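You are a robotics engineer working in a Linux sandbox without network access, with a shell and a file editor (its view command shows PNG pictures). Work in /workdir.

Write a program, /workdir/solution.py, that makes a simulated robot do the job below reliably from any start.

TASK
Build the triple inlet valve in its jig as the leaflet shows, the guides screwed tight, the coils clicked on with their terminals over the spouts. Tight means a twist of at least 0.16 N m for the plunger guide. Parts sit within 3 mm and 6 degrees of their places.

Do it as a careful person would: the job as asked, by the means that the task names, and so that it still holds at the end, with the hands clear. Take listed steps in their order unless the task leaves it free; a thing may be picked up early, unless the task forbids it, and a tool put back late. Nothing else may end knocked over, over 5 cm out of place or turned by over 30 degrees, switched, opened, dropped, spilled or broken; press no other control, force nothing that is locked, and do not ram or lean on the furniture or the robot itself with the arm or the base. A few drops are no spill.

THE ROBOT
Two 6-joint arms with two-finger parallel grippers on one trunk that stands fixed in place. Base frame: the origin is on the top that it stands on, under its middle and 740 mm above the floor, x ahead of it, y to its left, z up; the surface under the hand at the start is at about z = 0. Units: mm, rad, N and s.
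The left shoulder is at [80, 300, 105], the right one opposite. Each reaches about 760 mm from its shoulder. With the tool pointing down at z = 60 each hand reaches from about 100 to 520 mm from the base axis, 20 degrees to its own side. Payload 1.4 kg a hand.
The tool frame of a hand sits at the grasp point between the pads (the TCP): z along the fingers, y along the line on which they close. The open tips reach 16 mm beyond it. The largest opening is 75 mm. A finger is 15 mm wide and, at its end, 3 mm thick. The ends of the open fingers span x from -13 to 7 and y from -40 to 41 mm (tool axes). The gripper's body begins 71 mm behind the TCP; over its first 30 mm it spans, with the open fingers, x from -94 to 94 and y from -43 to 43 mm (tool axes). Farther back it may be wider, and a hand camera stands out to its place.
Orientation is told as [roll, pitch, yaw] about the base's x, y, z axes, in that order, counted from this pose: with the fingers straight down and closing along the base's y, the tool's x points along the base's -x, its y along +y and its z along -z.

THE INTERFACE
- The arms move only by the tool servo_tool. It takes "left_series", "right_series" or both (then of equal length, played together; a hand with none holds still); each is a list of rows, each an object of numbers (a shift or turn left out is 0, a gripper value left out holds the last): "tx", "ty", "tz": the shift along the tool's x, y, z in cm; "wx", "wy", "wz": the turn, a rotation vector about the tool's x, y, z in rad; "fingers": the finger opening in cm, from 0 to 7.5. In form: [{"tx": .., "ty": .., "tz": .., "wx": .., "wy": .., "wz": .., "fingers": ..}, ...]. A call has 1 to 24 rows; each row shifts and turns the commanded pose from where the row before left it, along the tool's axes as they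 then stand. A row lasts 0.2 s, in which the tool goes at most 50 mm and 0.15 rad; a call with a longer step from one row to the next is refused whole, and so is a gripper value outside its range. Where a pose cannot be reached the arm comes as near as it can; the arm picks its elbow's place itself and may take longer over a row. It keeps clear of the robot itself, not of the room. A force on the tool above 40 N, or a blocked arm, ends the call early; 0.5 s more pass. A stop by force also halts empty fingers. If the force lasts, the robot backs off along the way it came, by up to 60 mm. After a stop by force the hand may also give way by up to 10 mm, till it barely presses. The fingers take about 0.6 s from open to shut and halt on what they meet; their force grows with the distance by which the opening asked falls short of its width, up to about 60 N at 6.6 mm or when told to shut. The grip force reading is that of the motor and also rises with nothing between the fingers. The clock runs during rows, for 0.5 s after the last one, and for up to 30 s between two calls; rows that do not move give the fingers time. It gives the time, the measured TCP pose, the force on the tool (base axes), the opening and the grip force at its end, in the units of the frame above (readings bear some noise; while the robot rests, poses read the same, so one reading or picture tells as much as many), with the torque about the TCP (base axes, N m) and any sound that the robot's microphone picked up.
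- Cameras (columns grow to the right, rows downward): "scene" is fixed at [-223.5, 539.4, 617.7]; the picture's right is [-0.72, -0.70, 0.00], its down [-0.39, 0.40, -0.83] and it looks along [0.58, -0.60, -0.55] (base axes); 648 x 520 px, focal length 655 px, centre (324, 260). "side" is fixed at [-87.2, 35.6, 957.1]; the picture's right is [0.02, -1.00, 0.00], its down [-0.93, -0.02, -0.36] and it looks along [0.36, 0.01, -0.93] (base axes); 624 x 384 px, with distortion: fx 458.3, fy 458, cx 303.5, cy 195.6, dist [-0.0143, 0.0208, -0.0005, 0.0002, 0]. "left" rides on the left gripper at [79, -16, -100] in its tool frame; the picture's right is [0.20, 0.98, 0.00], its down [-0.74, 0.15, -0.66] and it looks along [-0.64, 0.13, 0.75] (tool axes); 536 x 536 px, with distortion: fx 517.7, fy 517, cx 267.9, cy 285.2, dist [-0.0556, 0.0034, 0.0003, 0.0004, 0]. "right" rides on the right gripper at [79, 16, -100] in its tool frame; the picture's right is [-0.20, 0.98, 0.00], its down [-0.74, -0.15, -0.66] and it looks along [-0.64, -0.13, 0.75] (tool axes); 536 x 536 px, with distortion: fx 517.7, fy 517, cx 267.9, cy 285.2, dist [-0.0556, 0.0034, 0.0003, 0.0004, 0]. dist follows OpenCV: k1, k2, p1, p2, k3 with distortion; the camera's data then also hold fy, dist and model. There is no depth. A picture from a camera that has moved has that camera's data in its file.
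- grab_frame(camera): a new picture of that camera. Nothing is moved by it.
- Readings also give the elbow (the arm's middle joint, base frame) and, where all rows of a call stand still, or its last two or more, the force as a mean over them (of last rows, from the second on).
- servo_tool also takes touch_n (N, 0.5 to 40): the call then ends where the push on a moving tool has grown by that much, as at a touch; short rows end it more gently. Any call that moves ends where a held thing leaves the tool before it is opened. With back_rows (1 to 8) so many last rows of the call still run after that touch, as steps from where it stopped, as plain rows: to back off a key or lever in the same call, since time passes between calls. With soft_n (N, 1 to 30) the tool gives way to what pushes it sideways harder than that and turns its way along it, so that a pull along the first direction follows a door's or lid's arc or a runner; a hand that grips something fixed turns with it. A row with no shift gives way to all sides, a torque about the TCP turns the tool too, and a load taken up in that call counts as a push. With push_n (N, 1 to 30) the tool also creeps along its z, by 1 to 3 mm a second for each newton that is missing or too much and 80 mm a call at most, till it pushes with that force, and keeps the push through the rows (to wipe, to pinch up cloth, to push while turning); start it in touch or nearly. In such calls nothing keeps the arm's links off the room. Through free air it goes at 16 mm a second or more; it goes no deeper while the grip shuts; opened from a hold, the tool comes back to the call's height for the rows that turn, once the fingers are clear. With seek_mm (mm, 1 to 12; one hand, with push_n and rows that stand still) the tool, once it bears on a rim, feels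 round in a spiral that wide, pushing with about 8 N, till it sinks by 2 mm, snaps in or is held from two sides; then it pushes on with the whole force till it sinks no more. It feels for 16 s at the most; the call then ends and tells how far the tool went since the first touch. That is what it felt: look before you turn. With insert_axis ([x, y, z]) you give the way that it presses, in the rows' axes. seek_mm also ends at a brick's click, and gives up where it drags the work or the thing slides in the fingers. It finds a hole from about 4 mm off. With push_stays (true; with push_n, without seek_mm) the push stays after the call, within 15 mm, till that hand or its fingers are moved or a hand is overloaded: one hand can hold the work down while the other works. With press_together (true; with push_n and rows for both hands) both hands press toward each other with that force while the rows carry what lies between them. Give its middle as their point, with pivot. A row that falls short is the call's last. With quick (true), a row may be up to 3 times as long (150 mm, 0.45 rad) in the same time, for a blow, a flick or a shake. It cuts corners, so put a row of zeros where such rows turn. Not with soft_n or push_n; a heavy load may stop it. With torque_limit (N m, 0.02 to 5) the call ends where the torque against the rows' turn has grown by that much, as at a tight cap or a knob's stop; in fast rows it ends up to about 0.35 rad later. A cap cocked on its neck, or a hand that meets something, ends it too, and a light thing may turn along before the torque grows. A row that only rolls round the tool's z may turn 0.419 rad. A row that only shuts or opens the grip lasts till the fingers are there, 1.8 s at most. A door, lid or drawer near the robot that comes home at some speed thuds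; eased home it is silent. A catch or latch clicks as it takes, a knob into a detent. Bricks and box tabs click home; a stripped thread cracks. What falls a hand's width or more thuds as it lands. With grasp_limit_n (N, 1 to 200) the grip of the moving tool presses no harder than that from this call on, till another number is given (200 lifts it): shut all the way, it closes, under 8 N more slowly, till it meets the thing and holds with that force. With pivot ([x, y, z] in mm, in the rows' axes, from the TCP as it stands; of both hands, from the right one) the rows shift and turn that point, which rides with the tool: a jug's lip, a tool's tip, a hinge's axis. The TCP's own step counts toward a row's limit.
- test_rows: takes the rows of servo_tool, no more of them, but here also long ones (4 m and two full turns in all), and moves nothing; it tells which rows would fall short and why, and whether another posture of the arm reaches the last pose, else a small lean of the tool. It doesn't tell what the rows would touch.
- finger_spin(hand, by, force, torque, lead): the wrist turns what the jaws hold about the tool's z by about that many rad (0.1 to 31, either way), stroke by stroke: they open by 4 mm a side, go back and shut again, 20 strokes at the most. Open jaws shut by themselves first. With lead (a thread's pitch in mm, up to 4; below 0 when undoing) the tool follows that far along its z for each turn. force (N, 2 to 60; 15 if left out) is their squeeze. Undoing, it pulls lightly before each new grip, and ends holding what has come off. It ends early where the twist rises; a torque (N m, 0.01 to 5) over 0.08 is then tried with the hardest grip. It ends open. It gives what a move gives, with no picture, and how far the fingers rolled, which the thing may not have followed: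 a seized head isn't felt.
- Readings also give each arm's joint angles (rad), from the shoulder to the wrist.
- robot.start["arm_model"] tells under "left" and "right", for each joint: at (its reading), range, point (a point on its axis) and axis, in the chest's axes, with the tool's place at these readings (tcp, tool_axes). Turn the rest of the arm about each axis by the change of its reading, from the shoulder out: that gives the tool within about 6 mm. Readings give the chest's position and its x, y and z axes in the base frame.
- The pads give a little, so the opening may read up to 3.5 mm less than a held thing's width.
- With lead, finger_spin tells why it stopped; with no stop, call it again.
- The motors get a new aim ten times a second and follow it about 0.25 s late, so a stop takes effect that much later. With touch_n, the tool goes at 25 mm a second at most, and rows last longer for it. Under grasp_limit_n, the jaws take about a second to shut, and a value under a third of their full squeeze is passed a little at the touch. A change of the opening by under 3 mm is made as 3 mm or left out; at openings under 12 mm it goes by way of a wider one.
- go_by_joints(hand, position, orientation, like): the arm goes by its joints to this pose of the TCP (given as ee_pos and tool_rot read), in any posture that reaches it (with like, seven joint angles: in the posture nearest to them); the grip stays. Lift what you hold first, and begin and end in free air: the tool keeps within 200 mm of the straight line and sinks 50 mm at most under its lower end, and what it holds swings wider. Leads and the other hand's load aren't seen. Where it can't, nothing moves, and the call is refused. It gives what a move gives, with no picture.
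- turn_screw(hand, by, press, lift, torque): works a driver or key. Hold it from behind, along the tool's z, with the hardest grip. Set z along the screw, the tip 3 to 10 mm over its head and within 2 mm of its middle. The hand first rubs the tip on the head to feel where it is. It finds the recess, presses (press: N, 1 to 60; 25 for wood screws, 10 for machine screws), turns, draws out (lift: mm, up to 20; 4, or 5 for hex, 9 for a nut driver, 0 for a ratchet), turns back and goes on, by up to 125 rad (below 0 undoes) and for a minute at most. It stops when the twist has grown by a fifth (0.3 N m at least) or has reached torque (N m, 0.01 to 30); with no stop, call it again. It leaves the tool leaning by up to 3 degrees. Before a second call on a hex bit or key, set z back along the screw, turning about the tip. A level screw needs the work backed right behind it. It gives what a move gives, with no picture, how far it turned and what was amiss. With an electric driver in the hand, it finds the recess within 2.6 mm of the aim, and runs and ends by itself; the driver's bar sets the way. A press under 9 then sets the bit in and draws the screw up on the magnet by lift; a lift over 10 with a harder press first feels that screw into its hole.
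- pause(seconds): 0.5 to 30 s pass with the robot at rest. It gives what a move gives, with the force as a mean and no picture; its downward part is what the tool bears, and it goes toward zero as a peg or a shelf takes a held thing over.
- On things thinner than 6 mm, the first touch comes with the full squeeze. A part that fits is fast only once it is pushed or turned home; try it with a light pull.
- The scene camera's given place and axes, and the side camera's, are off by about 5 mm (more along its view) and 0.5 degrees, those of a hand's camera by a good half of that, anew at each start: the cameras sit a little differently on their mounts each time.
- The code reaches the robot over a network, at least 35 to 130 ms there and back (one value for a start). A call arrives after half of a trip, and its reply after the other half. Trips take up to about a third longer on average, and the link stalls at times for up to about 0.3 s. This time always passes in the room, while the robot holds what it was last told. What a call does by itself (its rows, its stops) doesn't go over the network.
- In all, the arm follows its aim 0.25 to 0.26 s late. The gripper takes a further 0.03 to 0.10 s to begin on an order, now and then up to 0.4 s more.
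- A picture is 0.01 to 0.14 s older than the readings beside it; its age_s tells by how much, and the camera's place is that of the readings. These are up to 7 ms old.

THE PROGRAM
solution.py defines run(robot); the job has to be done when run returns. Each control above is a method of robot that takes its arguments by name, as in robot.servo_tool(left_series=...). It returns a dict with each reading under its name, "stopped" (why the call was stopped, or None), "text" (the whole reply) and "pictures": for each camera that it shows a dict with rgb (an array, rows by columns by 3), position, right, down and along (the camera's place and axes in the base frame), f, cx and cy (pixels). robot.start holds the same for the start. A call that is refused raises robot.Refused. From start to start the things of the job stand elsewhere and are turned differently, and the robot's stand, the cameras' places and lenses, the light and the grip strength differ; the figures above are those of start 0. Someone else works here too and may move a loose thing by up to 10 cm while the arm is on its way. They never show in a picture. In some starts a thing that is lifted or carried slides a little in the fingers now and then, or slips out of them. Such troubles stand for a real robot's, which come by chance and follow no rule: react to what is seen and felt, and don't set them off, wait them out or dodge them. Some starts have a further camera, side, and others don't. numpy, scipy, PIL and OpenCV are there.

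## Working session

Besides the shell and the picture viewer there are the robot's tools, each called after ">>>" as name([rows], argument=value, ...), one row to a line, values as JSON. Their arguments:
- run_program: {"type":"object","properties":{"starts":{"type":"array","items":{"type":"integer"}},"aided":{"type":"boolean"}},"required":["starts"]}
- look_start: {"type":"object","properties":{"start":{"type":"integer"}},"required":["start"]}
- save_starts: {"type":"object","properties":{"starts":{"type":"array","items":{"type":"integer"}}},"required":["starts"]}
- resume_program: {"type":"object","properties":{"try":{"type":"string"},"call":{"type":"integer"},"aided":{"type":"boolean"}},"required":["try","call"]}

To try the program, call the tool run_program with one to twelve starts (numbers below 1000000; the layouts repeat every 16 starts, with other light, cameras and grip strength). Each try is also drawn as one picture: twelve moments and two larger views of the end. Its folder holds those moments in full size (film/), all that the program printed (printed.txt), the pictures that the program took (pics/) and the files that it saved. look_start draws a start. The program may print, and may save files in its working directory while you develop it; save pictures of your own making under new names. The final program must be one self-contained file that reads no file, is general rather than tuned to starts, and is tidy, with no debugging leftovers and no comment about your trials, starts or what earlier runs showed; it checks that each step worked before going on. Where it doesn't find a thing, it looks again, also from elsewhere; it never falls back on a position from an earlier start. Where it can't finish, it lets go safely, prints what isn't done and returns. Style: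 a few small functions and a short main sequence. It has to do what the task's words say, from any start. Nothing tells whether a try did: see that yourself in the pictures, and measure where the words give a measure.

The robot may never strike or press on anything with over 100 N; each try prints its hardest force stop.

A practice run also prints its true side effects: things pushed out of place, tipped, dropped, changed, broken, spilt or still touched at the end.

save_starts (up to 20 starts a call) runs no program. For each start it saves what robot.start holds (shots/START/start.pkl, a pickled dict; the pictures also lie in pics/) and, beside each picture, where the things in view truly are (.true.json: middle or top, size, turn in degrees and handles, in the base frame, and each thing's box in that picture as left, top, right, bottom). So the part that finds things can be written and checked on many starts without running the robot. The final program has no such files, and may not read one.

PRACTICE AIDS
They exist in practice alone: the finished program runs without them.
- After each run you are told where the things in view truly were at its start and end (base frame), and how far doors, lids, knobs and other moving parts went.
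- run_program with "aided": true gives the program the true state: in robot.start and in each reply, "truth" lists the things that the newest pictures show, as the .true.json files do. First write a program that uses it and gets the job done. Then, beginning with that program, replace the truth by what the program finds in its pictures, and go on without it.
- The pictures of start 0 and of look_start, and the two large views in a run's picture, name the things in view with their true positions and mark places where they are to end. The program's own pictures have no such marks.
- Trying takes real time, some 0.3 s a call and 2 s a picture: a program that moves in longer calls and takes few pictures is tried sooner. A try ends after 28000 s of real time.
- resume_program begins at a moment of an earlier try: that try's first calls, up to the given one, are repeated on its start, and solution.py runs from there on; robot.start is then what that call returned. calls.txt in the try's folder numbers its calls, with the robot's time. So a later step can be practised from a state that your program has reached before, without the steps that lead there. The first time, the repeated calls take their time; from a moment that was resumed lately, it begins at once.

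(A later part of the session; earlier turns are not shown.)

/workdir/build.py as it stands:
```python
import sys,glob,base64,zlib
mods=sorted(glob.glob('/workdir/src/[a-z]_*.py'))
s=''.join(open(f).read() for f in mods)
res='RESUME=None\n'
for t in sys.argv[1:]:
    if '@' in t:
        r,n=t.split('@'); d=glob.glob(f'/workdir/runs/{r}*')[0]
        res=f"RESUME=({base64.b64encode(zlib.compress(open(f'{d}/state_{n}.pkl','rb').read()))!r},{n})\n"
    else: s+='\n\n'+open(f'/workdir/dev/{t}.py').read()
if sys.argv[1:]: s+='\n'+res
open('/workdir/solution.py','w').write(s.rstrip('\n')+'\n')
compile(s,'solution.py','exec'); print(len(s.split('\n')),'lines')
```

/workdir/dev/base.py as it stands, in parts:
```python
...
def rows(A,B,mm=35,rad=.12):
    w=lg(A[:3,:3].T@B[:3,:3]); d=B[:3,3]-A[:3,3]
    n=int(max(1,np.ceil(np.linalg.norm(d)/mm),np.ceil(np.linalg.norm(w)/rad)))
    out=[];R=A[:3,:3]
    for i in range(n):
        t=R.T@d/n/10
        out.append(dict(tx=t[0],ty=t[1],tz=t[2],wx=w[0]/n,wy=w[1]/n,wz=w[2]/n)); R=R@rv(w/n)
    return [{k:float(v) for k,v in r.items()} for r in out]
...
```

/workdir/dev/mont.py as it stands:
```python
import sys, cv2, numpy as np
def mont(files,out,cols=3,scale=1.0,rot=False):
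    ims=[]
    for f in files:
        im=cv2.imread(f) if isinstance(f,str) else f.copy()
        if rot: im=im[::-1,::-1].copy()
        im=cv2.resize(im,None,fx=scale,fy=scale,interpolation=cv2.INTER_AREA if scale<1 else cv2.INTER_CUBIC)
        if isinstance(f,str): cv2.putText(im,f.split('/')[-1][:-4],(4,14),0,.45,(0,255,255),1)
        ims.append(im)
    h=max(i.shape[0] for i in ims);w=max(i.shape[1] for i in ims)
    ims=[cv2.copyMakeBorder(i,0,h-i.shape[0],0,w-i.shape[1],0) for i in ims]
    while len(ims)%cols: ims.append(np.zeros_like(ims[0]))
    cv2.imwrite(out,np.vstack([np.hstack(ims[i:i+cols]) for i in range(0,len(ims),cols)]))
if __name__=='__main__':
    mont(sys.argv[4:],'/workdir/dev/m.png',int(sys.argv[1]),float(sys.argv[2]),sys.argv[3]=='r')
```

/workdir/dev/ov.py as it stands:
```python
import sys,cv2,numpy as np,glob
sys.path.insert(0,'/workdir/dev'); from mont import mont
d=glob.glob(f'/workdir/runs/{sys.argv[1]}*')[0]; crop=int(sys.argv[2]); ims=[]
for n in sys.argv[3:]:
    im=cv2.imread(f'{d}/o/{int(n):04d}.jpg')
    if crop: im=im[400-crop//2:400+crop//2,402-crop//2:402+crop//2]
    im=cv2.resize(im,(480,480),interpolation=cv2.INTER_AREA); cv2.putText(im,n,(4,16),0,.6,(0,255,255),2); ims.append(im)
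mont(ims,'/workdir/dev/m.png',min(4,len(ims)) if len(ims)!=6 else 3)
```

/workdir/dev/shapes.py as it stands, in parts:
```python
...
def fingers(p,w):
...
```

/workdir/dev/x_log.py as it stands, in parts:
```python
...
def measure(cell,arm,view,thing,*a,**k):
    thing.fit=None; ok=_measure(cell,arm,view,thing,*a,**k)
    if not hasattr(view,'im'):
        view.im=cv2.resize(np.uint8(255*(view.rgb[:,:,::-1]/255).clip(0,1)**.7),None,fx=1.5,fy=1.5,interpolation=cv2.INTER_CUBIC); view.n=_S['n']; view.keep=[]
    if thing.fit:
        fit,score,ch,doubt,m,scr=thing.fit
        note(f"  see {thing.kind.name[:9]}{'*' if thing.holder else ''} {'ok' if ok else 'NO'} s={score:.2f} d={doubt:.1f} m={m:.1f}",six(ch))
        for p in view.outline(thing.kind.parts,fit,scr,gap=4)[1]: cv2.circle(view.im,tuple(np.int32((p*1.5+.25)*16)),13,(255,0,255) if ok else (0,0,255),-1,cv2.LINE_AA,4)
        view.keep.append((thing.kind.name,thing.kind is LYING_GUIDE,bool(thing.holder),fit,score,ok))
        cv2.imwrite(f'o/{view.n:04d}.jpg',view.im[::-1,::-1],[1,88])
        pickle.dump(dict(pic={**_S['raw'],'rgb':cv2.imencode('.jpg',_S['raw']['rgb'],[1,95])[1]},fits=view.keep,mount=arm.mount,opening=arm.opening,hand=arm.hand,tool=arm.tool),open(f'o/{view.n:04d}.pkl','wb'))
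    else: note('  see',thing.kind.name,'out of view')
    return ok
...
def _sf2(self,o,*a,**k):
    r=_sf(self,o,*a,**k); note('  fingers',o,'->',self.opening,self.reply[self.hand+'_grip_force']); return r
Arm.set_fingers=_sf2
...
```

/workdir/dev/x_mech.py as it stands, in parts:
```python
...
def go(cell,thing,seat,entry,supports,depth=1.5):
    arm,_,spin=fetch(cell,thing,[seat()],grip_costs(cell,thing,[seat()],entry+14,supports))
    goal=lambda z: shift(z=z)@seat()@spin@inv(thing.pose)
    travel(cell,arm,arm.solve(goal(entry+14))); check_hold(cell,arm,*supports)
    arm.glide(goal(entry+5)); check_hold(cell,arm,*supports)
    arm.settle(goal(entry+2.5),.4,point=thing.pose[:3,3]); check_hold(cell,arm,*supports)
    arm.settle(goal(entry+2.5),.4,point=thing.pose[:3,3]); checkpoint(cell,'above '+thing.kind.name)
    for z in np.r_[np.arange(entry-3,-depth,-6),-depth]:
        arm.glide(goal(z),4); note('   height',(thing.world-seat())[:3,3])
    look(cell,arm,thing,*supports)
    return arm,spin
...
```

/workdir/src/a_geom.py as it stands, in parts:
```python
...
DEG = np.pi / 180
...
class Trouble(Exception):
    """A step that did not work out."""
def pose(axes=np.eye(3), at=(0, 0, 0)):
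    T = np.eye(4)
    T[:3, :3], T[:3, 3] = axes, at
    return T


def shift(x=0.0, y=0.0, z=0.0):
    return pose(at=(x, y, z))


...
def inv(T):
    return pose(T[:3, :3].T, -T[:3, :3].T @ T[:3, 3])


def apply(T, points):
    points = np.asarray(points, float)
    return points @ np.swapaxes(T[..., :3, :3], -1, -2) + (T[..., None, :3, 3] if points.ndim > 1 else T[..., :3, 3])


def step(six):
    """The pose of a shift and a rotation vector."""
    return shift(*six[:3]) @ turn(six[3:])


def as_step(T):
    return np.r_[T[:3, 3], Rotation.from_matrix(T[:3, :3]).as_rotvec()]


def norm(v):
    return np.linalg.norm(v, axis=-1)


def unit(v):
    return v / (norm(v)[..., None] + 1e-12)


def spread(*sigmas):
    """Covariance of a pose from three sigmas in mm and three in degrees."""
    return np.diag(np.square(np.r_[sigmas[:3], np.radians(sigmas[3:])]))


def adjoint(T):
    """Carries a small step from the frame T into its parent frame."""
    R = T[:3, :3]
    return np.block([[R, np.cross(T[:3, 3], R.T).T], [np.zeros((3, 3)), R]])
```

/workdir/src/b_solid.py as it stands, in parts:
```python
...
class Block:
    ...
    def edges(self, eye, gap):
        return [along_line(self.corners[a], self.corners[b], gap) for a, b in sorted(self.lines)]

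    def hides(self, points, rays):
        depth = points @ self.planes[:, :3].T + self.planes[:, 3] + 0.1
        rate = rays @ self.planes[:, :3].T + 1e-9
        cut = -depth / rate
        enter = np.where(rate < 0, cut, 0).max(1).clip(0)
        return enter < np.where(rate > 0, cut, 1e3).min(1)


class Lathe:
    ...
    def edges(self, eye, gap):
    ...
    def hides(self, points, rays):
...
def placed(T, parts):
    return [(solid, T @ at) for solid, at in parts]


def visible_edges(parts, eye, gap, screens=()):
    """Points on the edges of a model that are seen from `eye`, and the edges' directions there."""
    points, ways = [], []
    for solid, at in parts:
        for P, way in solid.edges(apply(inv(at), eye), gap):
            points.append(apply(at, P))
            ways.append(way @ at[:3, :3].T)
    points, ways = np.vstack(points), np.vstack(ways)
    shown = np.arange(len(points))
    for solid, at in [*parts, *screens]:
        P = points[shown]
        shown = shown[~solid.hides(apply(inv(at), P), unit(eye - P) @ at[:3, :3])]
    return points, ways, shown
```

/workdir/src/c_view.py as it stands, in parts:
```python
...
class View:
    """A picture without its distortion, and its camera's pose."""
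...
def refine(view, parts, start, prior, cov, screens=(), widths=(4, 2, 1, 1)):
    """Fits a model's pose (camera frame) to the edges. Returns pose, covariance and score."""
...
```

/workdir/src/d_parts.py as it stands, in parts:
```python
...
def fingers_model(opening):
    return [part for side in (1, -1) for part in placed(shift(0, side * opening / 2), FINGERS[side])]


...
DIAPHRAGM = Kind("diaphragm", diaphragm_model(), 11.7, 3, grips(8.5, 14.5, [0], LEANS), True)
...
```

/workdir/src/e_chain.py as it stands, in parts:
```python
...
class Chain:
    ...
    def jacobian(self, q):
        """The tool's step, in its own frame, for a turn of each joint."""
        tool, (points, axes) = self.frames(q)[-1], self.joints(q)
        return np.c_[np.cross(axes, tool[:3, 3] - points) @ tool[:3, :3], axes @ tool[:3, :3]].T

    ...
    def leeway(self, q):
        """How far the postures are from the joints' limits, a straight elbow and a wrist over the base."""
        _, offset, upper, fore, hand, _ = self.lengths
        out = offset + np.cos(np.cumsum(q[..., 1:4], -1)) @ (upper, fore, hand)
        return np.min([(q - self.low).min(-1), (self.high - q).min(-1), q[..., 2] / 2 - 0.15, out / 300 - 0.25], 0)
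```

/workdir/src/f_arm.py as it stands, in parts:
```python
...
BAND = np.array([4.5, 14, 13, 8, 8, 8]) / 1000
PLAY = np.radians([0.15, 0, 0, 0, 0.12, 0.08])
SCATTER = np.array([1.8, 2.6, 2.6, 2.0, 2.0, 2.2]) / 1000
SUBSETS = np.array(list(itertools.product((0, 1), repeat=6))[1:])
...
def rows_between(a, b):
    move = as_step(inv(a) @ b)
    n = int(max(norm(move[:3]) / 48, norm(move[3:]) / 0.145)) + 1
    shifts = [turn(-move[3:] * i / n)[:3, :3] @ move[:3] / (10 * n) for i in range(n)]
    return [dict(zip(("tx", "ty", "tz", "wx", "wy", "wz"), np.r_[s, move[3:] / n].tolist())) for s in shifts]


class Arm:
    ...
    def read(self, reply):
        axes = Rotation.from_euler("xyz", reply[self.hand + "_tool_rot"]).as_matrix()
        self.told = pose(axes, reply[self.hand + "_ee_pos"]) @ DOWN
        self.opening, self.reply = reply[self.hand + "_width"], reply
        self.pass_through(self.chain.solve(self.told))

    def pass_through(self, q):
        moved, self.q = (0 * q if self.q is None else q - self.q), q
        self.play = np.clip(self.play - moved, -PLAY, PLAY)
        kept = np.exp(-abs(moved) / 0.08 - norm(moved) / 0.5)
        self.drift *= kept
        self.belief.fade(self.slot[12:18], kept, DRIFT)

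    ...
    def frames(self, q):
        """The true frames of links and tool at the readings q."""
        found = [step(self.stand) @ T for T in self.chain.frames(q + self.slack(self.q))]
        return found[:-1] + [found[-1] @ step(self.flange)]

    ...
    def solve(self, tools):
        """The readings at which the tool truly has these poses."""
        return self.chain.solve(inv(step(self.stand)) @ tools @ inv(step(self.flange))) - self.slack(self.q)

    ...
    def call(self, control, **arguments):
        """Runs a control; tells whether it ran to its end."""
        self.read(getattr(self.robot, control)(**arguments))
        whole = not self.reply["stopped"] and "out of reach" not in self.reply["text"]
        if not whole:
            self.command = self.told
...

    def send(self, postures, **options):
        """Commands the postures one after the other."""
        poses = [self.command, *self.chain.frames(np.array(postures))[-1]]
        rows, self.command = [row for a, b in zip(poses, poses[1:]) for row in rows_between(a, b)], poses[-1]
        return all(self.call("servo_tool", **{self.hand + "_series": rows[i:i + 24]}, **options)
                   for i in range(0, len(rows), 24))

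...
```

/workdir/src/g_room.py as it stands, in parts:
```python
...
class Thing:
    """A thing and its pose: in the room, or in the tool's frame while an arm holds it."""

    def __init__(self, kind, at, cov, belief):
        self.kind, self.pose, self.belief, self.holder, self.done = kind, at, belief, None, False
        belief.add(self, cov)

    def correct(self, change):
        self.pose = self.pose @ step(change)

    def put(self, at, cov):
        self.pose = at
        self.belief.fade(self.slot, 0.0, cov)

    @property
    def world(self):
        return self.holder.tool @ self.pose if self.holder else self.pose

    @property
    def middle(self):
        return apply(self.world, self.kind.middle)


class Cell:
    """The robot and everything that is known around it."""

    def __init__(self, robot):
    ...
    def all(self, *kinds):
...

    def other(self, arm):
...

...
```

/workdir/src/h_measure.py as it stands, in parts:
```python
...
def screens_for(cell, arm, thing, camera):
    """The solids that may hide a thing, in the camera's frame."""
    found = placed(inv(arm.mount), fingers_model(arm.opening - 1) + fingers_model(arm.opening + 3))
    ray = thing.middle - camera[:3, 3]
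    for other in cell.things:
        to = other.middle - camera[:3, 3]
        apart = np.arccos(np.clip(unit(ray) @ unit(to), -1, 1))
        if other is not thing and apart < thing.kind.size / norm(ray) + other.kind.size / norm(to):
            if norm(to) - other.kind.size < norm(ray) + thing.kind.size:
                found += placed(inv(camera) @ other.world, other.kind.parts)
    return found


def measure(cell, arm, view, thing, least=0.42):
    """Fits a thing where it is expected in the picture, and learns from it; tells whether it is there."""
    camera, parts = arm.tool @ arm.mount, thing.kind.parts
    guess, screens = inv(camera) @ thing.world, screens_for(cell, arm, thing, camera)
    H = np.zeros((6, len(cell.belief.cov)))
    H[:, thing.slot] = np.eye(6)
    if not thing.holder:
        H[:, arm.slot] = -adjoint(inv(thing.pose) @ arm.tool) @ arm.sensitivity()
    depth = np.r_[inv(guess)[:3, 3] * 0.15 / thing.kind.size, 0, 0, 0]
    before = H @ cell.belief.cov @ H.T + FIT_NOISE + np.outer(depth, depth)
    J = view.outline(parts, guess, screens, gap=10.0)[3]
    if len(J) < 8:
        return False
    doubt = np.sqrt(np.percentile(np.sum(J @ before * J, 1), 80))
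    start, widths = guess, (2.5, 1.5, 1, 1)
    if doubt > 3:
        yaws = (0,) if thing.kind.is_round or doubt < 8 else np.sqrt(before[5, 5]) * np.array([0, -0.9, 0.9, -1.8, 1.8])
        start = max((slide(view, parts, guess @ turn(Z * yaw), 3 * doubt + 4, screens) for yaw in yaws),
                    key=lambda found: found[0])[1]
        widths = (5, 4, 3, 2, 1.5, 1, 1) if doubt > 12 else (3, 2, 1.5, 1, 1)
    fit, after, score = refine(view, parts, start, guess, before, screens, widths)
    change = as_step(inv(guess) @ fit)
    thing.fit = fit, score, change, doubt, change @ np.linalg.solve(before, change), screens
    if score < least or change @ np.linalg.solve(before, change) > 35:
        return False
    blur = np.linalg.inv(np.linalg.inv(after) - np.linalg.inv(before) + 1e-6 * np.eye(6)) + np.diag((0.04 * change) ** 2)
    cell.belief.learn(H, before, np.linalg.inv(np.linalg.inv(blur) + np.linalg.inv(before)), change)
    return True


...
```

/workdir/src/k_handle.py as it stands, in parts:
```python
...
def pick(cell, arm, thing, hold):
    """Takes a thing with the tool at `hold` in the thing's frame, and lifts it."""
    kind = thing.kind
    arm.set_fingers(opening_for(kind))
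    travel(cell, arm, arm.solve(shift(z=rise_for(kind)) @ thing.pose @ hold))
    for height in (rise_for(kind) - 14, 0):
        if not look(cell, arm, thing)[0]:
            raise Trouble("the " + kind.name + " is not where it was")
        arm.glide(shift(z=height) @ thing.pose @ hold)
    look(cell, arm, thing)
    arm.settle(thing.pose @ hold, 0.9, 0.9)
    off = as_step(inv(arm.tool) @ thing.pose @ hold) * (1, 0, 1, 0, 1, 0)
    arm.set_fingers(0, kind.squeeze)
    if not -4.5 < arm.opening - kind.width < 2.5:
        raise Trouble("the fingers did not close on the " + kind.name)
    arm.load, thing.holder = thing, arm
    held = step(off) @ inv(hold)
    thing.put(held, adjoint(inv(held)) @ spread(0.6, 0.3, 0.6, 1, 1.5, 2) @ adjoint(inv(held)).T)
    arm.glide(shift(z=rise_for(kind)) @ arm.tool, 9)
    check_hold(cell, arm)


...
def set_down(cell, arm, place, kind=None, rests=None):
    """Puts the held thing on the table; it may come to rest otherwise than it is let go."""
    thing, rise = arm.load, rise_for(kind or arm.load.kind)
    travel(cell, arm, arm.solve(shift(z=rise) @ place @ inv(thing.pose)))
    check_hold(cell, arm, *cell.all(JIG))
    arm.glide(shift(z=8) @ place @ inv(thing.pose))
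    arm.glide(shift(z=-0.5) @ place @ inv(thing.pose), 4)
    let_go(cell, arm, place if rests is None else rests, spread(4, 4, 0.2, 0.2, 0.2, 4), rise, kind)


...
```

View /workdir/dev/m.png

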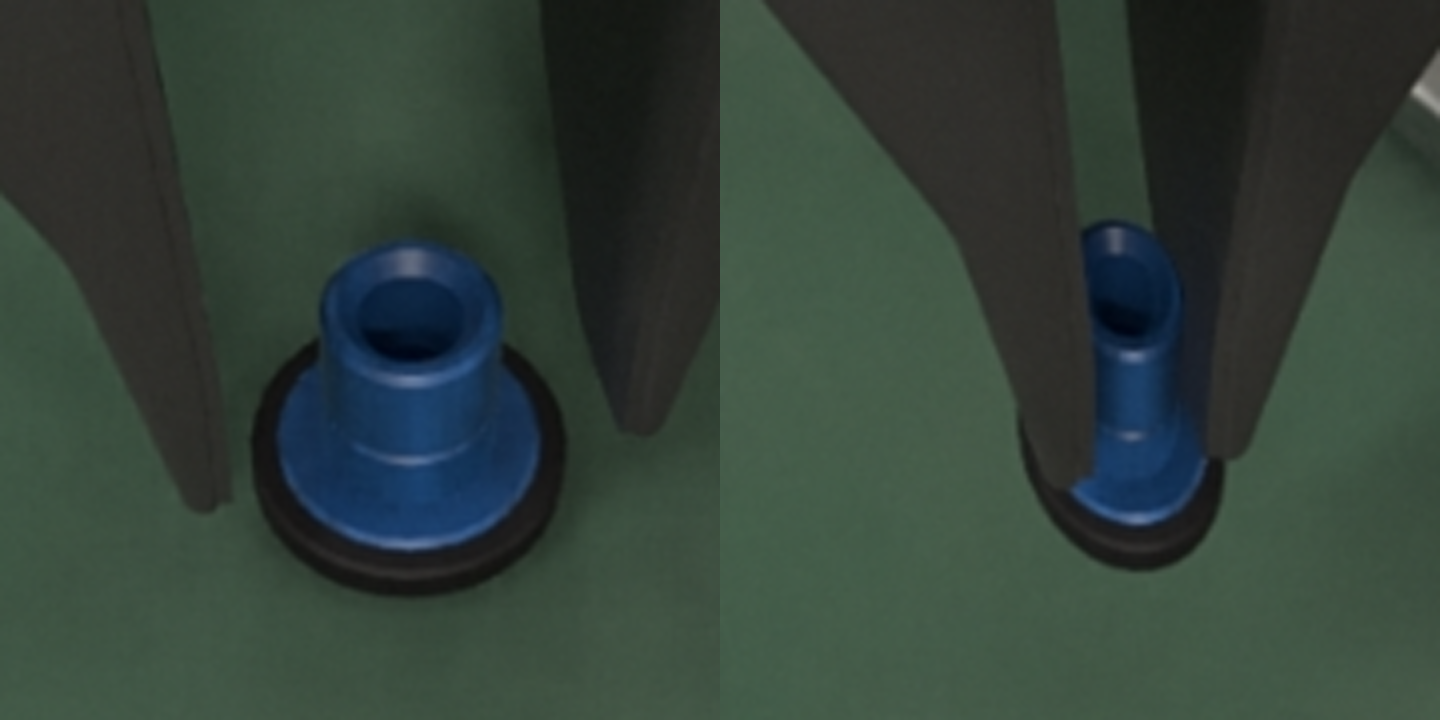

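```bash
cd /workdir; python3 - <<'EOF'
s=open('src/b_solid.py').read()
s=s.replace("solid.edges(apply(inv(at), eye), gap)","solid.edges(apply(np.linalg.inv(at), eye), gap)")
s=s.replace("""        P = points[shown]
        shown = shown[~solid.hides(apply(inv(at), P), unit(eye - P) @ at[:3, :3])]
""","""        back = np.linalg.inv(at)
        P = apply(back, points[shown])
        shown = shown[~solid.hides(P, unit(apply(back, eye) - P))]
""")
open('src/b_solid.py','w').write(s)
s=open('src/g_room.py').read()
s=s.replace('''    @property
    def middle(self):
''','''    @property
    def parts(self):
        """The thing's model; rubber is squashed between the fingers."""
        if self.kind is not DIAPHRAGM or not self.holder:
            return self.kind.parts
        squash, across = np.eye(4), self.pose[1, :3]
        squash[:3, :3] -= np.outer(across, across) * np.clip(1 - self.holder.opening / self.kind.width, 0, 0.6)
        return placed(squash, self.kind.parts)

    @property
    def middle(self):
''')
open('src/g_room.py','w').write(s)
s=open('src/h_measure.py').read()
s=s.replace("other.world, other.kind.parts","other.world, other.parts").replace("arm.tool @ arm.mount, thing.kind.parts","arm.tool @ arm.mount, thing.parts")
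open('src/h_measure.py','w').write(s)
s=open('src/k_handle.py').read()
s=s.replace("if not -4.5 < arm.opening - kind.width < 2.5:","if not kind.width / 2 - 2 < arm.opening < kind.width + 3:")
open('src/k_handle.py','w').write(s)
EOF
sed -i 's/view.outline(thing.kind.parts/view.outline(thing.parts/' dev/x_log.py
cat >> dev/lib.py <<'EOF'
def loadpic(run,n):
    e=pickle.load(open(glob.glob(f'/workdir/runs/{run}*')[0]+f'/o/{n:04d}.pkl','rb')); e['pic']['rgb']=cv2.imdecode(e['pic']['rgb'],1); e['view']=View(e['pic']); e['view'].screened[465:]=1; return e
EOF
cat > dev/t4.py <<'EOF'
from lib import *
e=loadpic('009',76); v=e['view']; T=e['fits'][0][3]; scr=placed(inv(e['mount']),fingers_model(e['opening']))
G=e['mount']@T; print(e['opening'],G)
for sx in (1,1.05,1.1):
  for sy in (.58,.62,.66,.7,.74):
    S=np.eye(4); S[:3,:3]=G[:3,:3].T@np.diag([sx,sy,1])@G[:3,:3]
    F,c,s=refine(v,placed(S,DIAPHRAGM.parts),T,T,spread(1,1,1,2,2,2),scr,widths=(3,2,1,1)); print(sx,sy,round(s,2),(e['mount']@F)[:3,3])
EOF
python3 dev/t4.py
```

```text
7.4 [[-0.   -1.    0.02 -1.13]
 [-1.    0.   -0.   -0.06]
 [ 0.   -0.02 -1.   25.27]
 [ 0.    0.    0.    1.  ]]
1 0.58 0.55 [-0.65 -0.25 25.09]
1 0.62 0.61 [-0.56  0.22 24.92]
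1 0.66 0.71 [-0.95  0.12 25.29]
1 0.7 0.63 [-1.35 -0.17 25.67]
1 0.74 0.58 [-1.26 -0.6  25.58]
1.05 0.58 0.55 [-1.08 -0.3  25.19]
1.05 0.62 0.6 [-1.13  0.11 25.21]
1.05 0.66 0.69 [-1.51  0.07 25.54]
1.05 0.7 0.63 [-1.94 -0.19 25.89]
1.05 0.74 0.55 [-1.82 -0.64 25.77]
1.1 0.58 0.51 [-1.16 -0.17 25.36]
1.1 0.62 0.55 [-1.34  0.19 25.21]
1.1 0.66 0.63 [-1.82  0.09 25.49]
1.1 0.7 0.58 [-2.29 -0.17 25.7 ]
1.1 0.74 0.45 [-1.98 -0.54 25.11]
```

```bash
cd /workdir; sed -i 's|np.clip(1 - self.holder.opening / self.kind.width, 0, 0.6)|np.clip(1 - (self.holder.opening + 0.4) / self.kind.width, 0, 0.6)|' src/g_room.py; python3 build.py x_log x_mech 009@63
```

```text
1179 lines
```

>>> resume_program(try="009_start9", call=63, aided=true)

```text
start 9: the program ran to its end; ended at 152 s after 12 calls; force stops 0; side effects: wj diaphragm0 is still touched; picture: runs/010_start9/film.png
truly, at the start (base frame, mm): valve body middle [456.0, 186.0, 17.0], turned -20.0 degrees; diaphragm middle [199.0, 27.0, 10.0], turned -116.0 degrees; plunger middle [275.0, -165.0, 20.0], turned -90.0 degrees; diaphragm middle [383.0, -58.0, 10.0], turned 122.0 degrees; plunger middle [315.0, -165.0, 20.0], turned -90.0 degrees; diaphragm middle [418.0, 9.0, 10.0], turned -103.0 degrees; plunger middle [355.0, -165.0, 20.0], turned -90.0 degrees; plunger guide middle [262.0, -380.0, 14.0], turned -96.0 degrees; coil middle [76.0, -64.0, 12.0], turned -6.0 degrees; plunger guide middle [439.0, -102.0, 14.0], turned -127.0 degrees; coil middle [179.0, -197.0, 12.0], turned 88.0 degrees; plunger guide middle [377.0, -281.0, 14.0], turned 129.0 degrees; coil middle [465.0, -164.0, 12.0], turned 1.0 degrees; leaflet middle [646.0, -111.0, 133.0], turned -97.0 degrees
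truly, at the end (base frame, mm): valve body middle [303.0, 0.0, 25.0], turned -90.0 degrees; diaphragm middle [200.0, 28.0, 38.0], turned -116.0 degrees; diaphragm middle [383.0, -58.0, 10.0], turned 122.0 degrees; diaphragm middle [418.0, 9.0, 10.0], turned -103.0 degrees; plunger middle [355.0, -165.0, 20.0], turned -90.0 degrees; plunger guide middle [262.0, -380.0, 14.0], turned -96.0 degrees; coil middle [76.0, -64.0, 12.0], turned -6.0 degrees; plunger guide middle [439.0, -102.0, 14.0], turned -127.0 degrees; coil middle [179.0, -197.0, 12.0], turned 88.0 degrees; plunger guide middle [377.0, -281.0, 14.0], turned 129.0 degrees; coil middle [465.0, -164.0, 12.0], turned 1.0 degrees
```

```bash
cd /workdir; ls runs; grep -v "see jig\|travel\|glide" runs/010*/log.txt | cut -c1-200| head -c 15000
```

```text
002_start1
003_start0
004_start0
005_start4
005_start5
005_start9
006_start0
006_start5
007_start5
008_start9
009_start9
010_start9
[  63    76s] CHECKPOINT dia
[  63    76s] fetch diaphragm@[199.  27.  10.]
[  63    76s]  pick right diaphragm@[199.  27.  10.]
[  64    77s]     fingers 26.7 -> 26.3 0.1
[  68    85s]     see diaphragm ok s=0.78 d=25.4 m=1.4 (-5.0 -3.5 1.6 0.1 -0.0 0.0)
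[  70    87s]     see diaphragm ok s=0.75 d=2.7 m=1.2 (-0.5 -0.1 1.0 0.2 0.0 0.0)
[  72    88s]     see diaphragm ok s=0.75 d=2.5 m=1.9 (-0.5 0.3 0.6 0.2 -0.0 0.0)
[  72    88s]     settle (-0.4 0.2 -0.2 -0.3 0.4 -0.0) -> (-0.4 0.2 -0.2 -0.3 0.4 -0.0) 0
[  73    91s]     fingers 0 -> 7.2 6.0
[  75    94s]     see diaphragm* NO s=0.37 d=2.5 m=8.8 (-0.1 3.2 -1.0 2.5 0.2 0.2)
[  75    94s]   !! TROUBLE in pick : the diaphragm is no longer in the fingers
[  75    94s]  !! TROUBLE in fetch : the diaphragm is no longer in the fingers
[  75    94s] Traceback (most recent call last):
  File "solution.py", line 1165, in run
    arm,_=go(cell,d,seat,7,[jig,body]); let_go(cell,arm,seat(),spread(1,1,1,1,1,1),30); look(cell,arm,jig,body,d); say_truth(cell,'diaphragm'); d.done=True
          ~~^^^^^^^^^^^^^^^^^^^^^^^^^^
  File "solution.py", line 1140, in go
    arm,_,spin=fetch(cell,thing,[seat()],grip_costs(cell,thing,[seat()],entry+14,supports))
               ~~~~~^^^^^^^^^^^^^^^^^^^^^^^^^^^^^^^^^^^^^^^^^^^^^^^^^^^^^^^^^^^^^^^^^^^^^^^
  File "solution.py", line 1102, in g
    try: return f(*a,**k)
                ~^^^^^^^^
  File "solution.py", line 1012, in fetch
    pick(cell, arm, thing, kind.spins[here[0, side, hold].argmin()] @ kind.holds[hold])
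    ~~~~^^^^^^^^^^^^^^^^^^^^^^^^^^^^^^^^^^^^^^^^^^^^^^^^^^^^^^^^^^^^^^^^^^^^^^^^^^^^^^^
  File "solution.py", line 1102, in g
    try: return f(*a,**k)
                ~^^^^^^^^
  File "solution.py", line 955, in pick
    check_hold(cell, arm)
    ~~~~~~~~~~^^^^^^^^^^^
  File "solution.py", line 962, in check_hold
    raise Trouble("the " + arm.load.kind.name + " is no longer in the fingers")
<run_path>.Trouble: the diaphragm is no longer in the fingers

[  75    94s] CHECKPOINT end
```

```bash
cd /workdir; python3 dev/ov.py 010_start9 260 72 75; cp dev/m.png dev/m1.png; sed -i "s/loadpic('009',76)/loadpic('010',75)/; s/T=e\['fits'\]\[0\]\[3\]/T=e['fits'][0][3]; T=inv(e['mount'])@pose((e['mount']@T)[:3,:3],(-.5,0,24.5))/; s/for sx in (1,1.05,1.1)/for sx in (1,)/; s/(.58,.62,.66,.7,.74)/(.58,.62,.66,.7,.74,.8,.86)/" dev/t4.py; python3 dev/t4.py
```

```text
7.3 [[-0.   -1.    0.05 -0.5 ]
 [-1.    0.   -0.    0.  ]
 [ 0.   -0.05 -1.   24.5 ]
 [ 0.    0.    0.    1.  ]]
1 0.58 0.6 [-1.94 -0.27 22.86]
1 0.62 0.65 [-2.01  0.19 22.83]
1 0.66 0.69 [-2.27 -0.02 23.06]
1 0.7 0.67 [-2.56 -0.39 23.27]
1 0.74 0.61 [-2.49 -0.77 23.21]
1 0.8 0.5 [-2.65 -1.03 23.22]
1 0.86 0.45 [-2.58 -0.16 23.07]
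```

View /workdir/dev/m1.png

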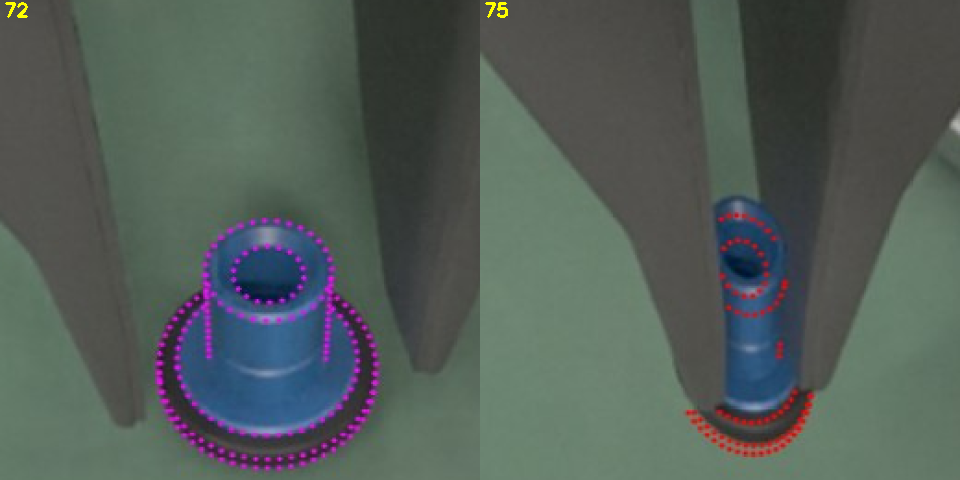

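```bash
cd /workdir; grep glide runs/010*/log.txt; python3 - <<'EOF'
import sys; sys.path.insert(0,'/workdir/dev')
from lib import *
for r,ns in(('009',(72,76)),('010',(72,75))):
  for n in ns:
    e=loadpic(r,n); print(r,n,e['tool'][:3].round(3).tolist(),(e['mount']@e['fits'][0][3])[:3,3])
EOF
tail -8 runs/010_start9/calls.txt
```

```text
[  69    86s]     glide [194.  27.  41.] err (-0.9 -0.3 -2.1 -0.2 0.4 0.1) F [1.1, 0.8, 1.4]
[  71    87s]     glide [193.  27.  25.] err (-0.5 0.3 -0.2 -0.3 0.4 -0.0) F [0.1, -0.4, 0.4]
[  74    93s]     glide [193.  25.  52.] err (0.0 1.2 -1.4 -0.1 0.1 -0.0) F [-0.4, -0.5, -3.1]
009 72 [[-0.438, -0.899, 0.0, 193.688], [-0.899, 0.438, 0.001, 27.297], [-0.001, 0.0, -1.0, 24.795]] [ 1.62  0.09 24.58]
009 76 [[-0.436, -0.9, -0.005, 192.658], [-0.9, 0.436, -0.011, 26.405], [0.012, -0.0, -1.0, 54.203]] [-1.13 -0.06 25.27]
010 72 [[-0.439, -0.899, -0.005, 192.789], [-0.899, 0.439, -0.003, 26.981], [0.005, 0.003, -1.0, 24.351]] [ 0.05 -0.12 23.72]
010 75 [[-0.443, -0.897, 0.001, 193.129], [-0.897, 0.442, -0.012, 26.51], [0.01, -0.006, -1.0, 50.189]] [-2.71  0.06 25.25]
68 142.4 s grab_frame
69 144.2 s servo_tool
70 144.3 s grab_frame
71 145.9 s servo_tool
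72 146.0 s grab_frame
73 149.2 s servo_tool
74 151.4 s servo_tool
75 151.5 s grab_frame
```

```bash
cd /workdir; python3 - <<'EOF'
s=open('src/f_arm.py').read()
a=s.index('    def send(self'); 
s=s[:a]+'''    def send(self, postures, then=(), **options):
        """Commands the postures one after the other, and then some plain rows."""
        poses = [self.command, *self.chain.frames(np.array(postures))[-1]]
        rows, self.command = [row for a, b in zip(poses, poses[1:]) for row in rows_between(a, b)] + [*then], poses[-1]
        return all(self.call("servo_tool", **{self.hand + "_series": rows[i:i + 24]}, **options)
                   for i in range(0, len(rows), 24))

    def led(self, ways):
        """What a command has to run ahead of joints that move these ways, for their friction."""
        return np.where(ways > 0, self.lead[1], np.where(ways < 0, self.lead[0], self.lead.mean(0)))

    def learn_lead(self, ways):
        lag = (self.chain.solve(self.command) - self.q).clip(-2.5 * BAND, 2.5 * BAND)
        self.lead += 0.3 * (lag - self.lead) * [ways < 0, ways > 0]

    def follow(self, path, pace=32.0, free=True):
        """Goes through the postures, by at most `pace` mm a row, easing in and out."""
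        corners = np.array([self.q, *path])
        fine = np.vstack([np.linspace(a, b, 20, endpoint=False) for a, b in zip(corners, corners[1:])] + [path[-1]])
        places = self.chain.frames(fine)[-1][:, :3, 3]
        way = np.r_[0, np.cumsum(np.maximum(norm(np.diff(places, axis=0)), 290 * norm(np.diff(fine, axis=0))) + 1e-9)]
        n = int(way[-1] / pace) + 3
        marks = np.cumsum(np.minimum(np.arange(1, n + 1), np.arange(n, 0, -1)).clip(max=3))
        postures = np.transpose([np.interp(marks / marks[-1] * way[-1], way, angles) for angles in fine.T])
        moves = np.diff([self.q, *postures], axis=0)
        ways = moves * (abs(moves).sum(0) > 0.003)
        for q in postures[:-1] if free else ():
            self.pass_through(q)
        commands = postures + self.led(ways)
        whole = self.send([*commands, commands[-1]])
        if whole and free:
            self.learn_lead(ways[-1])
        return whole

    def glide(self, goal, pace=12.0, free=True):
        """Moves the tool straight to a pose."""
        start, move = self.tool, as_step(inv(self.tool) @ goal)
        path = self.solve(np.array([start @ step(move * share) for share in np.linspace(0.25, 1, 4)]))
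        if self.chain.leeway(path).min() < -0.025 or not self.follow(path, pace, free):
            raise Trouble("the hand could not go where it should")

    def settle(self, goal, across=0.5, along=1.0, point=(0, 0, 16), tries=8):
        """Nudges the fewest joints till a point of the tool is within these distances of its goal."""
        scale = np.array([across, across, along, 1.0 * DEG, 1.0 * DEG, 1.2 * DEG])
        kick = np.full(6, 0.4)
        for _ in range(tries):
            weigh = adjoint(shift(*-apply(self.tool, point)) @ self.tool) / scale[:, None]
            error, J = weigh @ as_step(inv(self.tool) @ goal), weigh @ self.chain.jacobian(self.q)
            if max(norm(error[:2]), *abs(error[2:])) < 1:
                break
            moves = np.linalg.pinv(J * SUBSETS[:, None]) @ error * SUBSETS
            move = moves[np.argmin(norm(moves @ J.T - error) ** 2 + SUBSETS @ (norm(J.T) * SCATTER) ** 2)]
            ways, before = np.sign(move), self.q
            aim = before + move + ways * (PLAY + ways * self.play) + self.led(ways)
            if not self.send([aim + ways * kick * BAND, aim, aim]):
                break
            self.learn_lead(ways)
            stuck = (self.q - before) * ways < np.minimum(abs(move) / 2, 0.002)
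            kick = np.where(stuck, kick + 0.5, 0.4)

    def set_fingers(self, opening, squeeze=None):
        """Opens or shuts the fingers, with the joints unloaded so that they do not creep meanwhile."""
        self.send([self.q + self.led(0)] * 2, [{"fingers": opening / 10}, {"tx": 0.0}],
                  **({"grasp_limit_n": squeeze} if squeeze else {}))


'''
open('src/f_arm.py','w').write(s)
s=open('src/k_handle.py').read()
s=s.replace('''    off = as_step(inv(arm.tool) @ thing.pose @ hold) * (1, 0, 1, 0, 1, 0)
    arm.set_fingers(0, kind.squeeze)
''','''    arm.set_fingers(0, kind.squeeze)
''').replace("held = step(off) @ inv(hold)","held = step(as_step(inv(arm.tool) @ thing.pose @ hold) * (1, 0, 1, 0, 1, 0)) @ inv(hold)").replace("spread(0.6, 0.3, 0.6, 1, 1.5, 2)","spread(0.8, 0.3, 0.8, 1, 1.5, 2)")
s=s.replace("inv(thing.pose), 4)","inv(thing.pose), 4, free=False)")
open('src/k_handle.py','w').write(s)
EOF
sed -i 's/arm.glide(goal(z),4)/arm.glide(goal(z),4,free=False)/' dev/x_mech.py
sed -i "s/    r=_sf(self,o,\*a,\*\*k); note('  fingers',o,'->',self.opening,self.reply\[self.hand+'_grip_force'\]); return r/    p=self.tool[:3,3]; r=_sf(self,o,*a,**k); note('  fingers',o,'->',self.opening,self.reply[self.hand+'_grip_force'],'crept',self.tool[:3,3]-p); return r/" dev/x_log.py
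python3 build.py x_log x_mech 009@63
```

```text
1182 lines
```

>>> resume_program(try="009_start9", call=63, aided=true)

```text
start 9: the program ran to its end; ended at 319 s after 129 calls; force stops 0; side effects: none; picture: runs/011_start9/film.png
truly, at the start (base frame, mm): valve body middle [456.0, 186.0, 17.0], turned -20.0 degrees; diaphragm middle [199.0, 27.0, 10.0], turned -116.0 degrees; plunger middle [275.0, -165.0, 20.0], turned -90.0 degrees; diaphragm middle [383.0, -58.0, 10.0], turned 122.0 degrees; plunger middle [315.0, -165.0, 20.0], turned -90.0 degrees; diaphragm middle [418.0, 9.0, 10.0], turned -103.0 degrees; plunger middle [355.0, -165.0, 20.0], turned -90.0 degrees; plunger guide middle [262.0, -380.0, 14.0], turned -96.0 degrees; coil middle [76.0, -64.0, 12.0], turned -6.0 degrees; plunger guide middle [439.0, -102.0, 14.0], turned -127.0 degrees; coil middle [179.0, -197.0, 12.0], turned 88.0 degrees; plunger guide middle [377.0, -281.0, 14.0], turned 129.0 degrees; coil middle [465.0, -164.0, 12.0], turned 1.0 degrees; leaflet middle [646.0, -111.0, 133.0], turned -97.0 degrees
truly, at the end (base frame, mm): valve body middle [303.0, 1.0, 25.0], turned -90.0 degrees; diaphragm middle [305.0, -55.0, 44.0], turned -47.0 degrees; plunger middle [305.0, -56.0, 59.0], turned -106.0 degrees; diaphragm middle [304.0, 1.0, 44.0], turned -121.0 degrees; plunger middle [315.0, -165.0, 20.0], turned -90.0 degrees; diaphragm middle [304.0, 56.0, 44.0], turned -135.0 degrees; plunger middle [355.0, -165.0, 20.0], turned -90.0 degrees; plunger guide middle [262.0, -380.0, 14.0], turned -96.0 degrees; coil middle [76.0, -64.0, 12.0], turned -6.0 degrees; plunger guide middle [439.0, -102.0, 14.0], turned -127.0 degrees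; coil middle [179.0, -197.0, 12.0], turned 88.0 degrees; plunger guide middle [377.0, -281.0, 14.0], turned 129.0 degrees; coil middle [465.0, -164.0, 12.0], turned 1.0 degrees; leaflet middle [646.0, -111.0, 133.0], turned -97.0 degrees
```

```bash
cd /workdir; grep -v "see jig\|see valve bod ok\|travel\|glide\|^  \|^Trace" runs/011*/log.txt | cut -c1-200| head -c 13000
```

```text
[  63     1s] CHECKPOINT dia
[  63     1s] fetch diaphragm@[199.  27.  10.]
[  63     1s]  pick right diaphragm@[199.  27.  10.]
[  64     2s]     fingers 26.7 -> 26.3 0.0 crept [-0.52  0.72 -1.02]
[  68    10s]     see diaphragm ok s=0.79 d=25.4 m=1.3 (-5.3 -3.3 1.5 0.1 -0.0 0.0)
[  70    12s]     see diaphragm ok s=0.74 d=2.7 m=1.5 (-0.6 -0.2 1.3 0.2 0.0 0.0)
[  72    13s]     see diaphragm ok s=0.75 d=2.5 m=2.3 (-0.6 0.2 0.8 0.2 -0.0 0.0)
[  72    13s]     settle (0.1 0.2 0.5 -0.2 0.2 0.0) -> (0.1 0.2 0.5 -0.2 0.2 0.0) 0
[  73    15s]     fingers 0 -> 8.2 4.6 crept [-0.02 -0.06  0.3 ]
[  75    18s]     see diaphragm* ok s=0.73 d=3.2 m=1.5 (-0.0 1.4 -0.2 0.8 -0.1 0.1)
[  78    25s]   see diaphragm* ok s=0.66 d=0.9 m=0.1 (0.0 0.2 -0.2 -0.0 -0.0 0.1)
[  80    28s]   see diaphragm* ok s=0.62 d=0.7 m=0.1 (-0.0 0.1 -0.2 -0.1 0.0 0.1)
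[  83    32s]   settle (0.8 -0.2 3.6 -0.2 -0.4 0.4) -> (-0.4 0.0 -0.4 -0.6 0.3 1.1) 3
[  84    33s]   see diaphragm* ok s=0.63 d=0.7 m=0.1 (0.0 0.2 -0.3 -0.1 0.0 0.2)
[  87    38s]   settle (-0.4 0.1 -0.3 -0.7 0.2 1.3) -> (0.2 0.2 -0.1 -0.5 -0.2 0.2) 3
[  87    38s] CHECKPOINT above diaphragm
[  88    40s]    height [-0.31 -0.43  4.04]
[  89    42s]    height [ 0.93 -1.01 -0.68]
[  90    43s]   see diaphragm* ok s=0.60 d=0.7 m=0.1 (-0.0 0.0 -0.0 -0.0 -0.0 0.0)
[  90    43s] let_go right 30
[  91    45s]    fingers 20.7 -> 21.2 0.0 crept [ 0.04  0.04 -0.25]
[  93    47s]   see diaphragm ok s=0.74 d=3.5 m=3.5 (1.0 -1.4 1.1 1.2 0.5 0.0)
[  94    47s] TRUTH [('diaphragm', [305.0, -55.0, 44.0], -47.0, 0)]
[  94    47s] CHECKPOINT dia
[  94    47s] fetch diaphragm@[383. -58.  10.]
[  94    47s]  pick right diaphragm@[383. -58.  10.]
[  95    48s]     fingers 26.7 -> 27.2 0.0 crept [0.1  0.13 0.04]
[  98    53s]     see diaphragm ok s=0.77 d=25.6 m=2.0 (4.8 -3.3 2.2 0.1 0.2 -0.0)
[ 100    55s]     see diaphragm ok s=0.73 d=2.9 m=2.0 (0.3 -0.3 2.0 0.1 0.2 -0.0)
[ 102    57s]     see diaphragm ok s=0.72 d=2.5 m=1.3 (0.1 -0.2 1.2 0.1 0.2 -0.0)
[ 104    58s]     settle (1.0 -0.3 2.5 -0.1 -0.0 -0.0) -> (-0.3 -0.2 -0.9 0.0 0.1 -0.4) 2
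[ 105    60s]     fingers 0 -> 8.9 2.6 crept [-0.09 -0.06  0.1 ]
[ 107    64s]     see diaphragm* ok s=0.76 d=3.2 m=1.4 (-1.0 0.6 0.3 0.4 0.6 0.0)
[ 110    72s]   see diaphragm* ok s=0.63 d=0.9 m=0.1 (0.1 -0.0 0.1 -0.1 -0.2 0.1)
[ 112    75s]   see diaphragm* ok s=0.62 d=0.8 m=0.0 (0.0 -0.0 0.0 -0.1 -0.1 0.1)
[ 116    81s]   settle (0.7 0.6 4.0 -0.1 -0.2 0.1) -> (0.1 0.0 0.4 -0.5 0.1 -0.2) 4
[ 117    82s]   see diaphragm* ok s=0.62 d=0.7 m=0.0 (-0.0 0.0 -0.0 -0.1 -0.0 0.0)
[ 117    82s]   settle (0.0 -0.0 0.5 -0.6 0.1 -0.1) -> (0.0 -0.0 0.5 -0.6 0.1 -0.1) 0
[ 117    82s] CHECKPOINT above diaphragm
[ 118    85s]    height [-1.83 -0.46  4.02]
[ 119    87s]    height [-1.1   0.48 -0.89]
[ 120    88s]   see diaphragm* ok s=0.66 d=0.7 m=0.0 (0.0 -0.1 0.1 -0.1 -0.1 0.0)
[ 120    88s] let_go right 30
[ 121    94s]    fingers 20.7 -> 15.4 0.1 crept [0.15 0.22 0.18]
[ 123    97s]   see diaphragm ok s=0.76 d=3.6 m=4.4 (0.8 -2.1 1.5 1.2 -0.1 -0.0)
[ 124    98s] TRUTH [('diaphragm', [306.0, -55.0, 44.0], -47.0, 0), ('diaphragm', [306.0, -1.0, 44.0], -120.0, 0)]
[ 124    98s] CHECKPOINT dia
[ 124    98s] fetch diaphragm@[418.   9.  10.]
[ 124    98s]  pick left diaphragm@[418.   9.  10.]
[ 125    99s]     fingers 26.7 -> 27.1 0.1 crept [-0.69 -0.71 -0.91]
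[ 130   108s]     see diaphragm ok s=0.75 d=26.5 m=2.0 (-6.2 -0.9 2.1 -0.0 -0.2 -0.0)
[ 132   110s]     see diaphragm ok s=0.75 d=3.4 m=2.4 (-0.3 -0.2 1.9 -0.1 -0.2 -0.0)
[ 134   112s]     see diaphragm ok s=0.70 d=2.9 m=2.7 (-0.3 -0.1 1.8 -0.1 -0.2 0.0)
[ 139   115s]     settle (-0.3 0.8 -3.4 0.3 0.4 -0.0) -> (0.6 -0.3 0.6 0.1 0.2 0.3) 5
[ 140   117s]     fingers 0 -> 7.7 5.2 crept [ 0.48 -0.38 -0.48]
[ 142   120s]     see diaphragm* ok s=0.74 d=3.2 m=0.6 (0.4 -0.3 0.3 -0.1 -0.2 -0.4)
[ 145   126s]   see diaphragm* ok s=0.72 d=0.9 m=0.1 (-0.2 0.0 0.2 -0.0 0.1 -0.5)
[ 145   126s]   see valve bod NO s=0.35 d=0.8 m=5.4 (-0.0 -0.4 -0.1 0.2 -0.0 -0.1)
[ 147   129s]   see diaphragm* ok s=0.71 d=0.8 m=0.0 (-0.1 0.0 0.1 -0.0 -0.0 -0.2)
[ 151   133s]   settle (0.7 -0.4 2.7 0.2 -0.1 -0.1) -> (-0.2 0.3 0.0 0.5 0.3 0.2) 4
[ 152   133s]   see diaphragm* ok s=0.68 d=0.7 m=0.1 (-0.0 0.0 0.0 -0.0 0.0 -0.2)
[ 153   135s]   settle (-0.3 0.3 -0.1 0.6 0.3 0.1) -> (0.1 0.2 0.0 0.6 0.2 -0.1) 1
[ 153   135s] CHECKPOINT above diaphragm
[ 154   136s]    height [ 0.26 -0.75  3.42]
[ 155   138s]    height [ 0.03 -0.46  0.13]
[ 156   139s]   see diaphragm* ok s=0.63 d=0.7 m=0.0 (-0.1 0.0 0.1 -0.0 -0.0 -0.1)
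[ 156   139s]   see valve bod NO s=0.42 d=0.8 m=20.8 (0.7 -0.9 -0.3 -0.0 0.1 0.1)
[ 156   139s] let_go left 30
[ 157   140s]    fingers 20.7 -> 20.6 0.0 crept [ 0.42 -0.54  0.51]
[ 159   142s]   see diaphragm ok s=0.73 d=3.7 m=3.1 (-1.4 0.8 0.7 -0.8 -0.9 0.0)
[ 160   143s] TRUTH [('diaphragm', [304.0, -54.0, 44.0], -47.0, 0), ('diaphragm', [304.0, 1.0, 44.0], -121.0, 0), ('diaphragm', [304.0, 56.0, 44.0], -135.0, 0)]
[ 160   143s] CHECKPOINT plunger
[ 160   143s] fetch plunger@[ 275. -165.   20.]
[ 160   143s]  pick right plunger@[ 275. -165.   20.]
[ 161   144s]     fingers 21 -> 20.9 0.0 crept [-0.55  0.73 -1.32]
[ 164   148s]     see plunger ok s=0.57 d=16.4 m=1.2 (-5.5 0.2 -0.1 0.2 -0.1 0.0)
[ 166   150s]     see plunger ok s=0.47 d=2.6 m=0.0 (-0.1 0.0 -0.0 0.0 -0.0 0.0)
[ 168   151s]     see plunger ok s=0.60 d=2.3 m=0.2 (-0.5 -0.1 0.6 0.0 0.1 -0.0)
[ 168   151s]     settle (0.2 -0.1 -0.9 -0.0 -0.1 0.1) -> (0.2 -0.1 -0.9 -0.0 -0.1 0.1) 0
[ 169   153s]     fingers 0 -> 5.3 21.8 crept [-0.08 -0.04  0.1 ]
[ 171   155s]     see plunger* ok s=0.55 d=3.2 m=0.0 (-0.1 0.0 0.3 0.0 0.1 0.0)
[ 174   159s]   see plunger* ok s=0.66 d=1.4 m=0.0 (-0.1 0.0 0.2 0.0 0.1 0.0)
[ 174   159s]   see diaphragm ok s=0.74 d=2.1 m=8.9 (-1.9 1.1 0.9 -0.5 -0.6 -0.0)
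[ 176   162s]   see plunger* ok s=0.71 d=1.2 m=0.1 (-0.2 -0.0 0.3 0.0 0.0 0.0)
[ 176   162s]   see diaphragm ok s=0.64 d=0.8 m=8.8 (-0.9 0.7 1.7 -0.2 -0.4 0.0)
[ 179   165s]   settle (-0.1 0.3 3.4 0.4 0.3 0.1) -> (-0.0 0.4 0.2 0.0 0.6 -0.9) 3
[ 180   165s]   see plunger* ok s=0.68 d=1.1 m=0.0 (-0.2 -0.0 0.2 0.0 0.0 0.0)
[ 180   166s]   see diaphragm ok s=0.70 d=0.7 m=2.9 (-1.2 0.4 2.4 -0.1 -0.4 -0.0)
[ 180   166s]   settle (-0.1 0.3 0.2 0.1 0.9 -0.9) -> (-0.1 0.3 0.2 0.1 0.9 -0.9) 0
[ 180   166s] CHECKPOINT above plunger
[ 181   167s]    height [ 0.29 -0.42  7.71]
[ 182   169s]    height [ 0.03 -0.76  3.28]
[ 183   171s]    height [-0.23 -1.02  0.68]
[ 184   172s]   see plunger out of view
[ 184   172s]   see diaphragm ok s=0.71 d=0.7 m=4.5 (-0.7 -0.2 1.3 -0.1 -0.0 -0.0)
[ 184   172s] let_go right 30
[ 185   173s]    fingers 15 -> 15.4 0.2 crept [0.03 0.04 0.82]
[ 187   175s]   see diaphragm ok s=0.68 d=0.6 m=4.2 (-1.1 0.0 2.6 0.0 -0.1 0.0)
[ 187   175s]   see plunger ok s=0.64 d=6.3 m=1.1 (-0.0 0.2 2.1 -0.1 1.5 0.0)
[ 188   176s] TRUTH [('plunger', [305.0, -56.0, 59.0], -106.0, 0)]
[ 188   176s] CHECKPOINT plunger
[ 188   176s] fetch plunger@[ 315. -165.   20.]
[ 188   176s]  pick right plunger@[ 315. -165.   20.]
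[ 189   177s]     fingers 21 -> 21.4 0.0 crept [ 0.2   0.02 -0.1 ]
[ 192   180s]     see plunger NO s=0.40 d=16.8 m=0.8 (-4.5 0.3 -0.1 -0.0 -0.1 0.0)
[ 192   180s]   !! TROUBLE in pick : the plunger is not where it was
[ 192   180s]  !! TROUBLE in fetch : the plunger is not where it was
[ 192   180s] Traceback (most recent call last):
<run_path>.Trouble: the plunger is not where it was

[ 192   180s] CHECKPOINT end
```

```bash
cd /workdir; python3 dev/ov.py 011_start9 500 120 145 164 171 180 184 187 192
```

```text
(no output)
```

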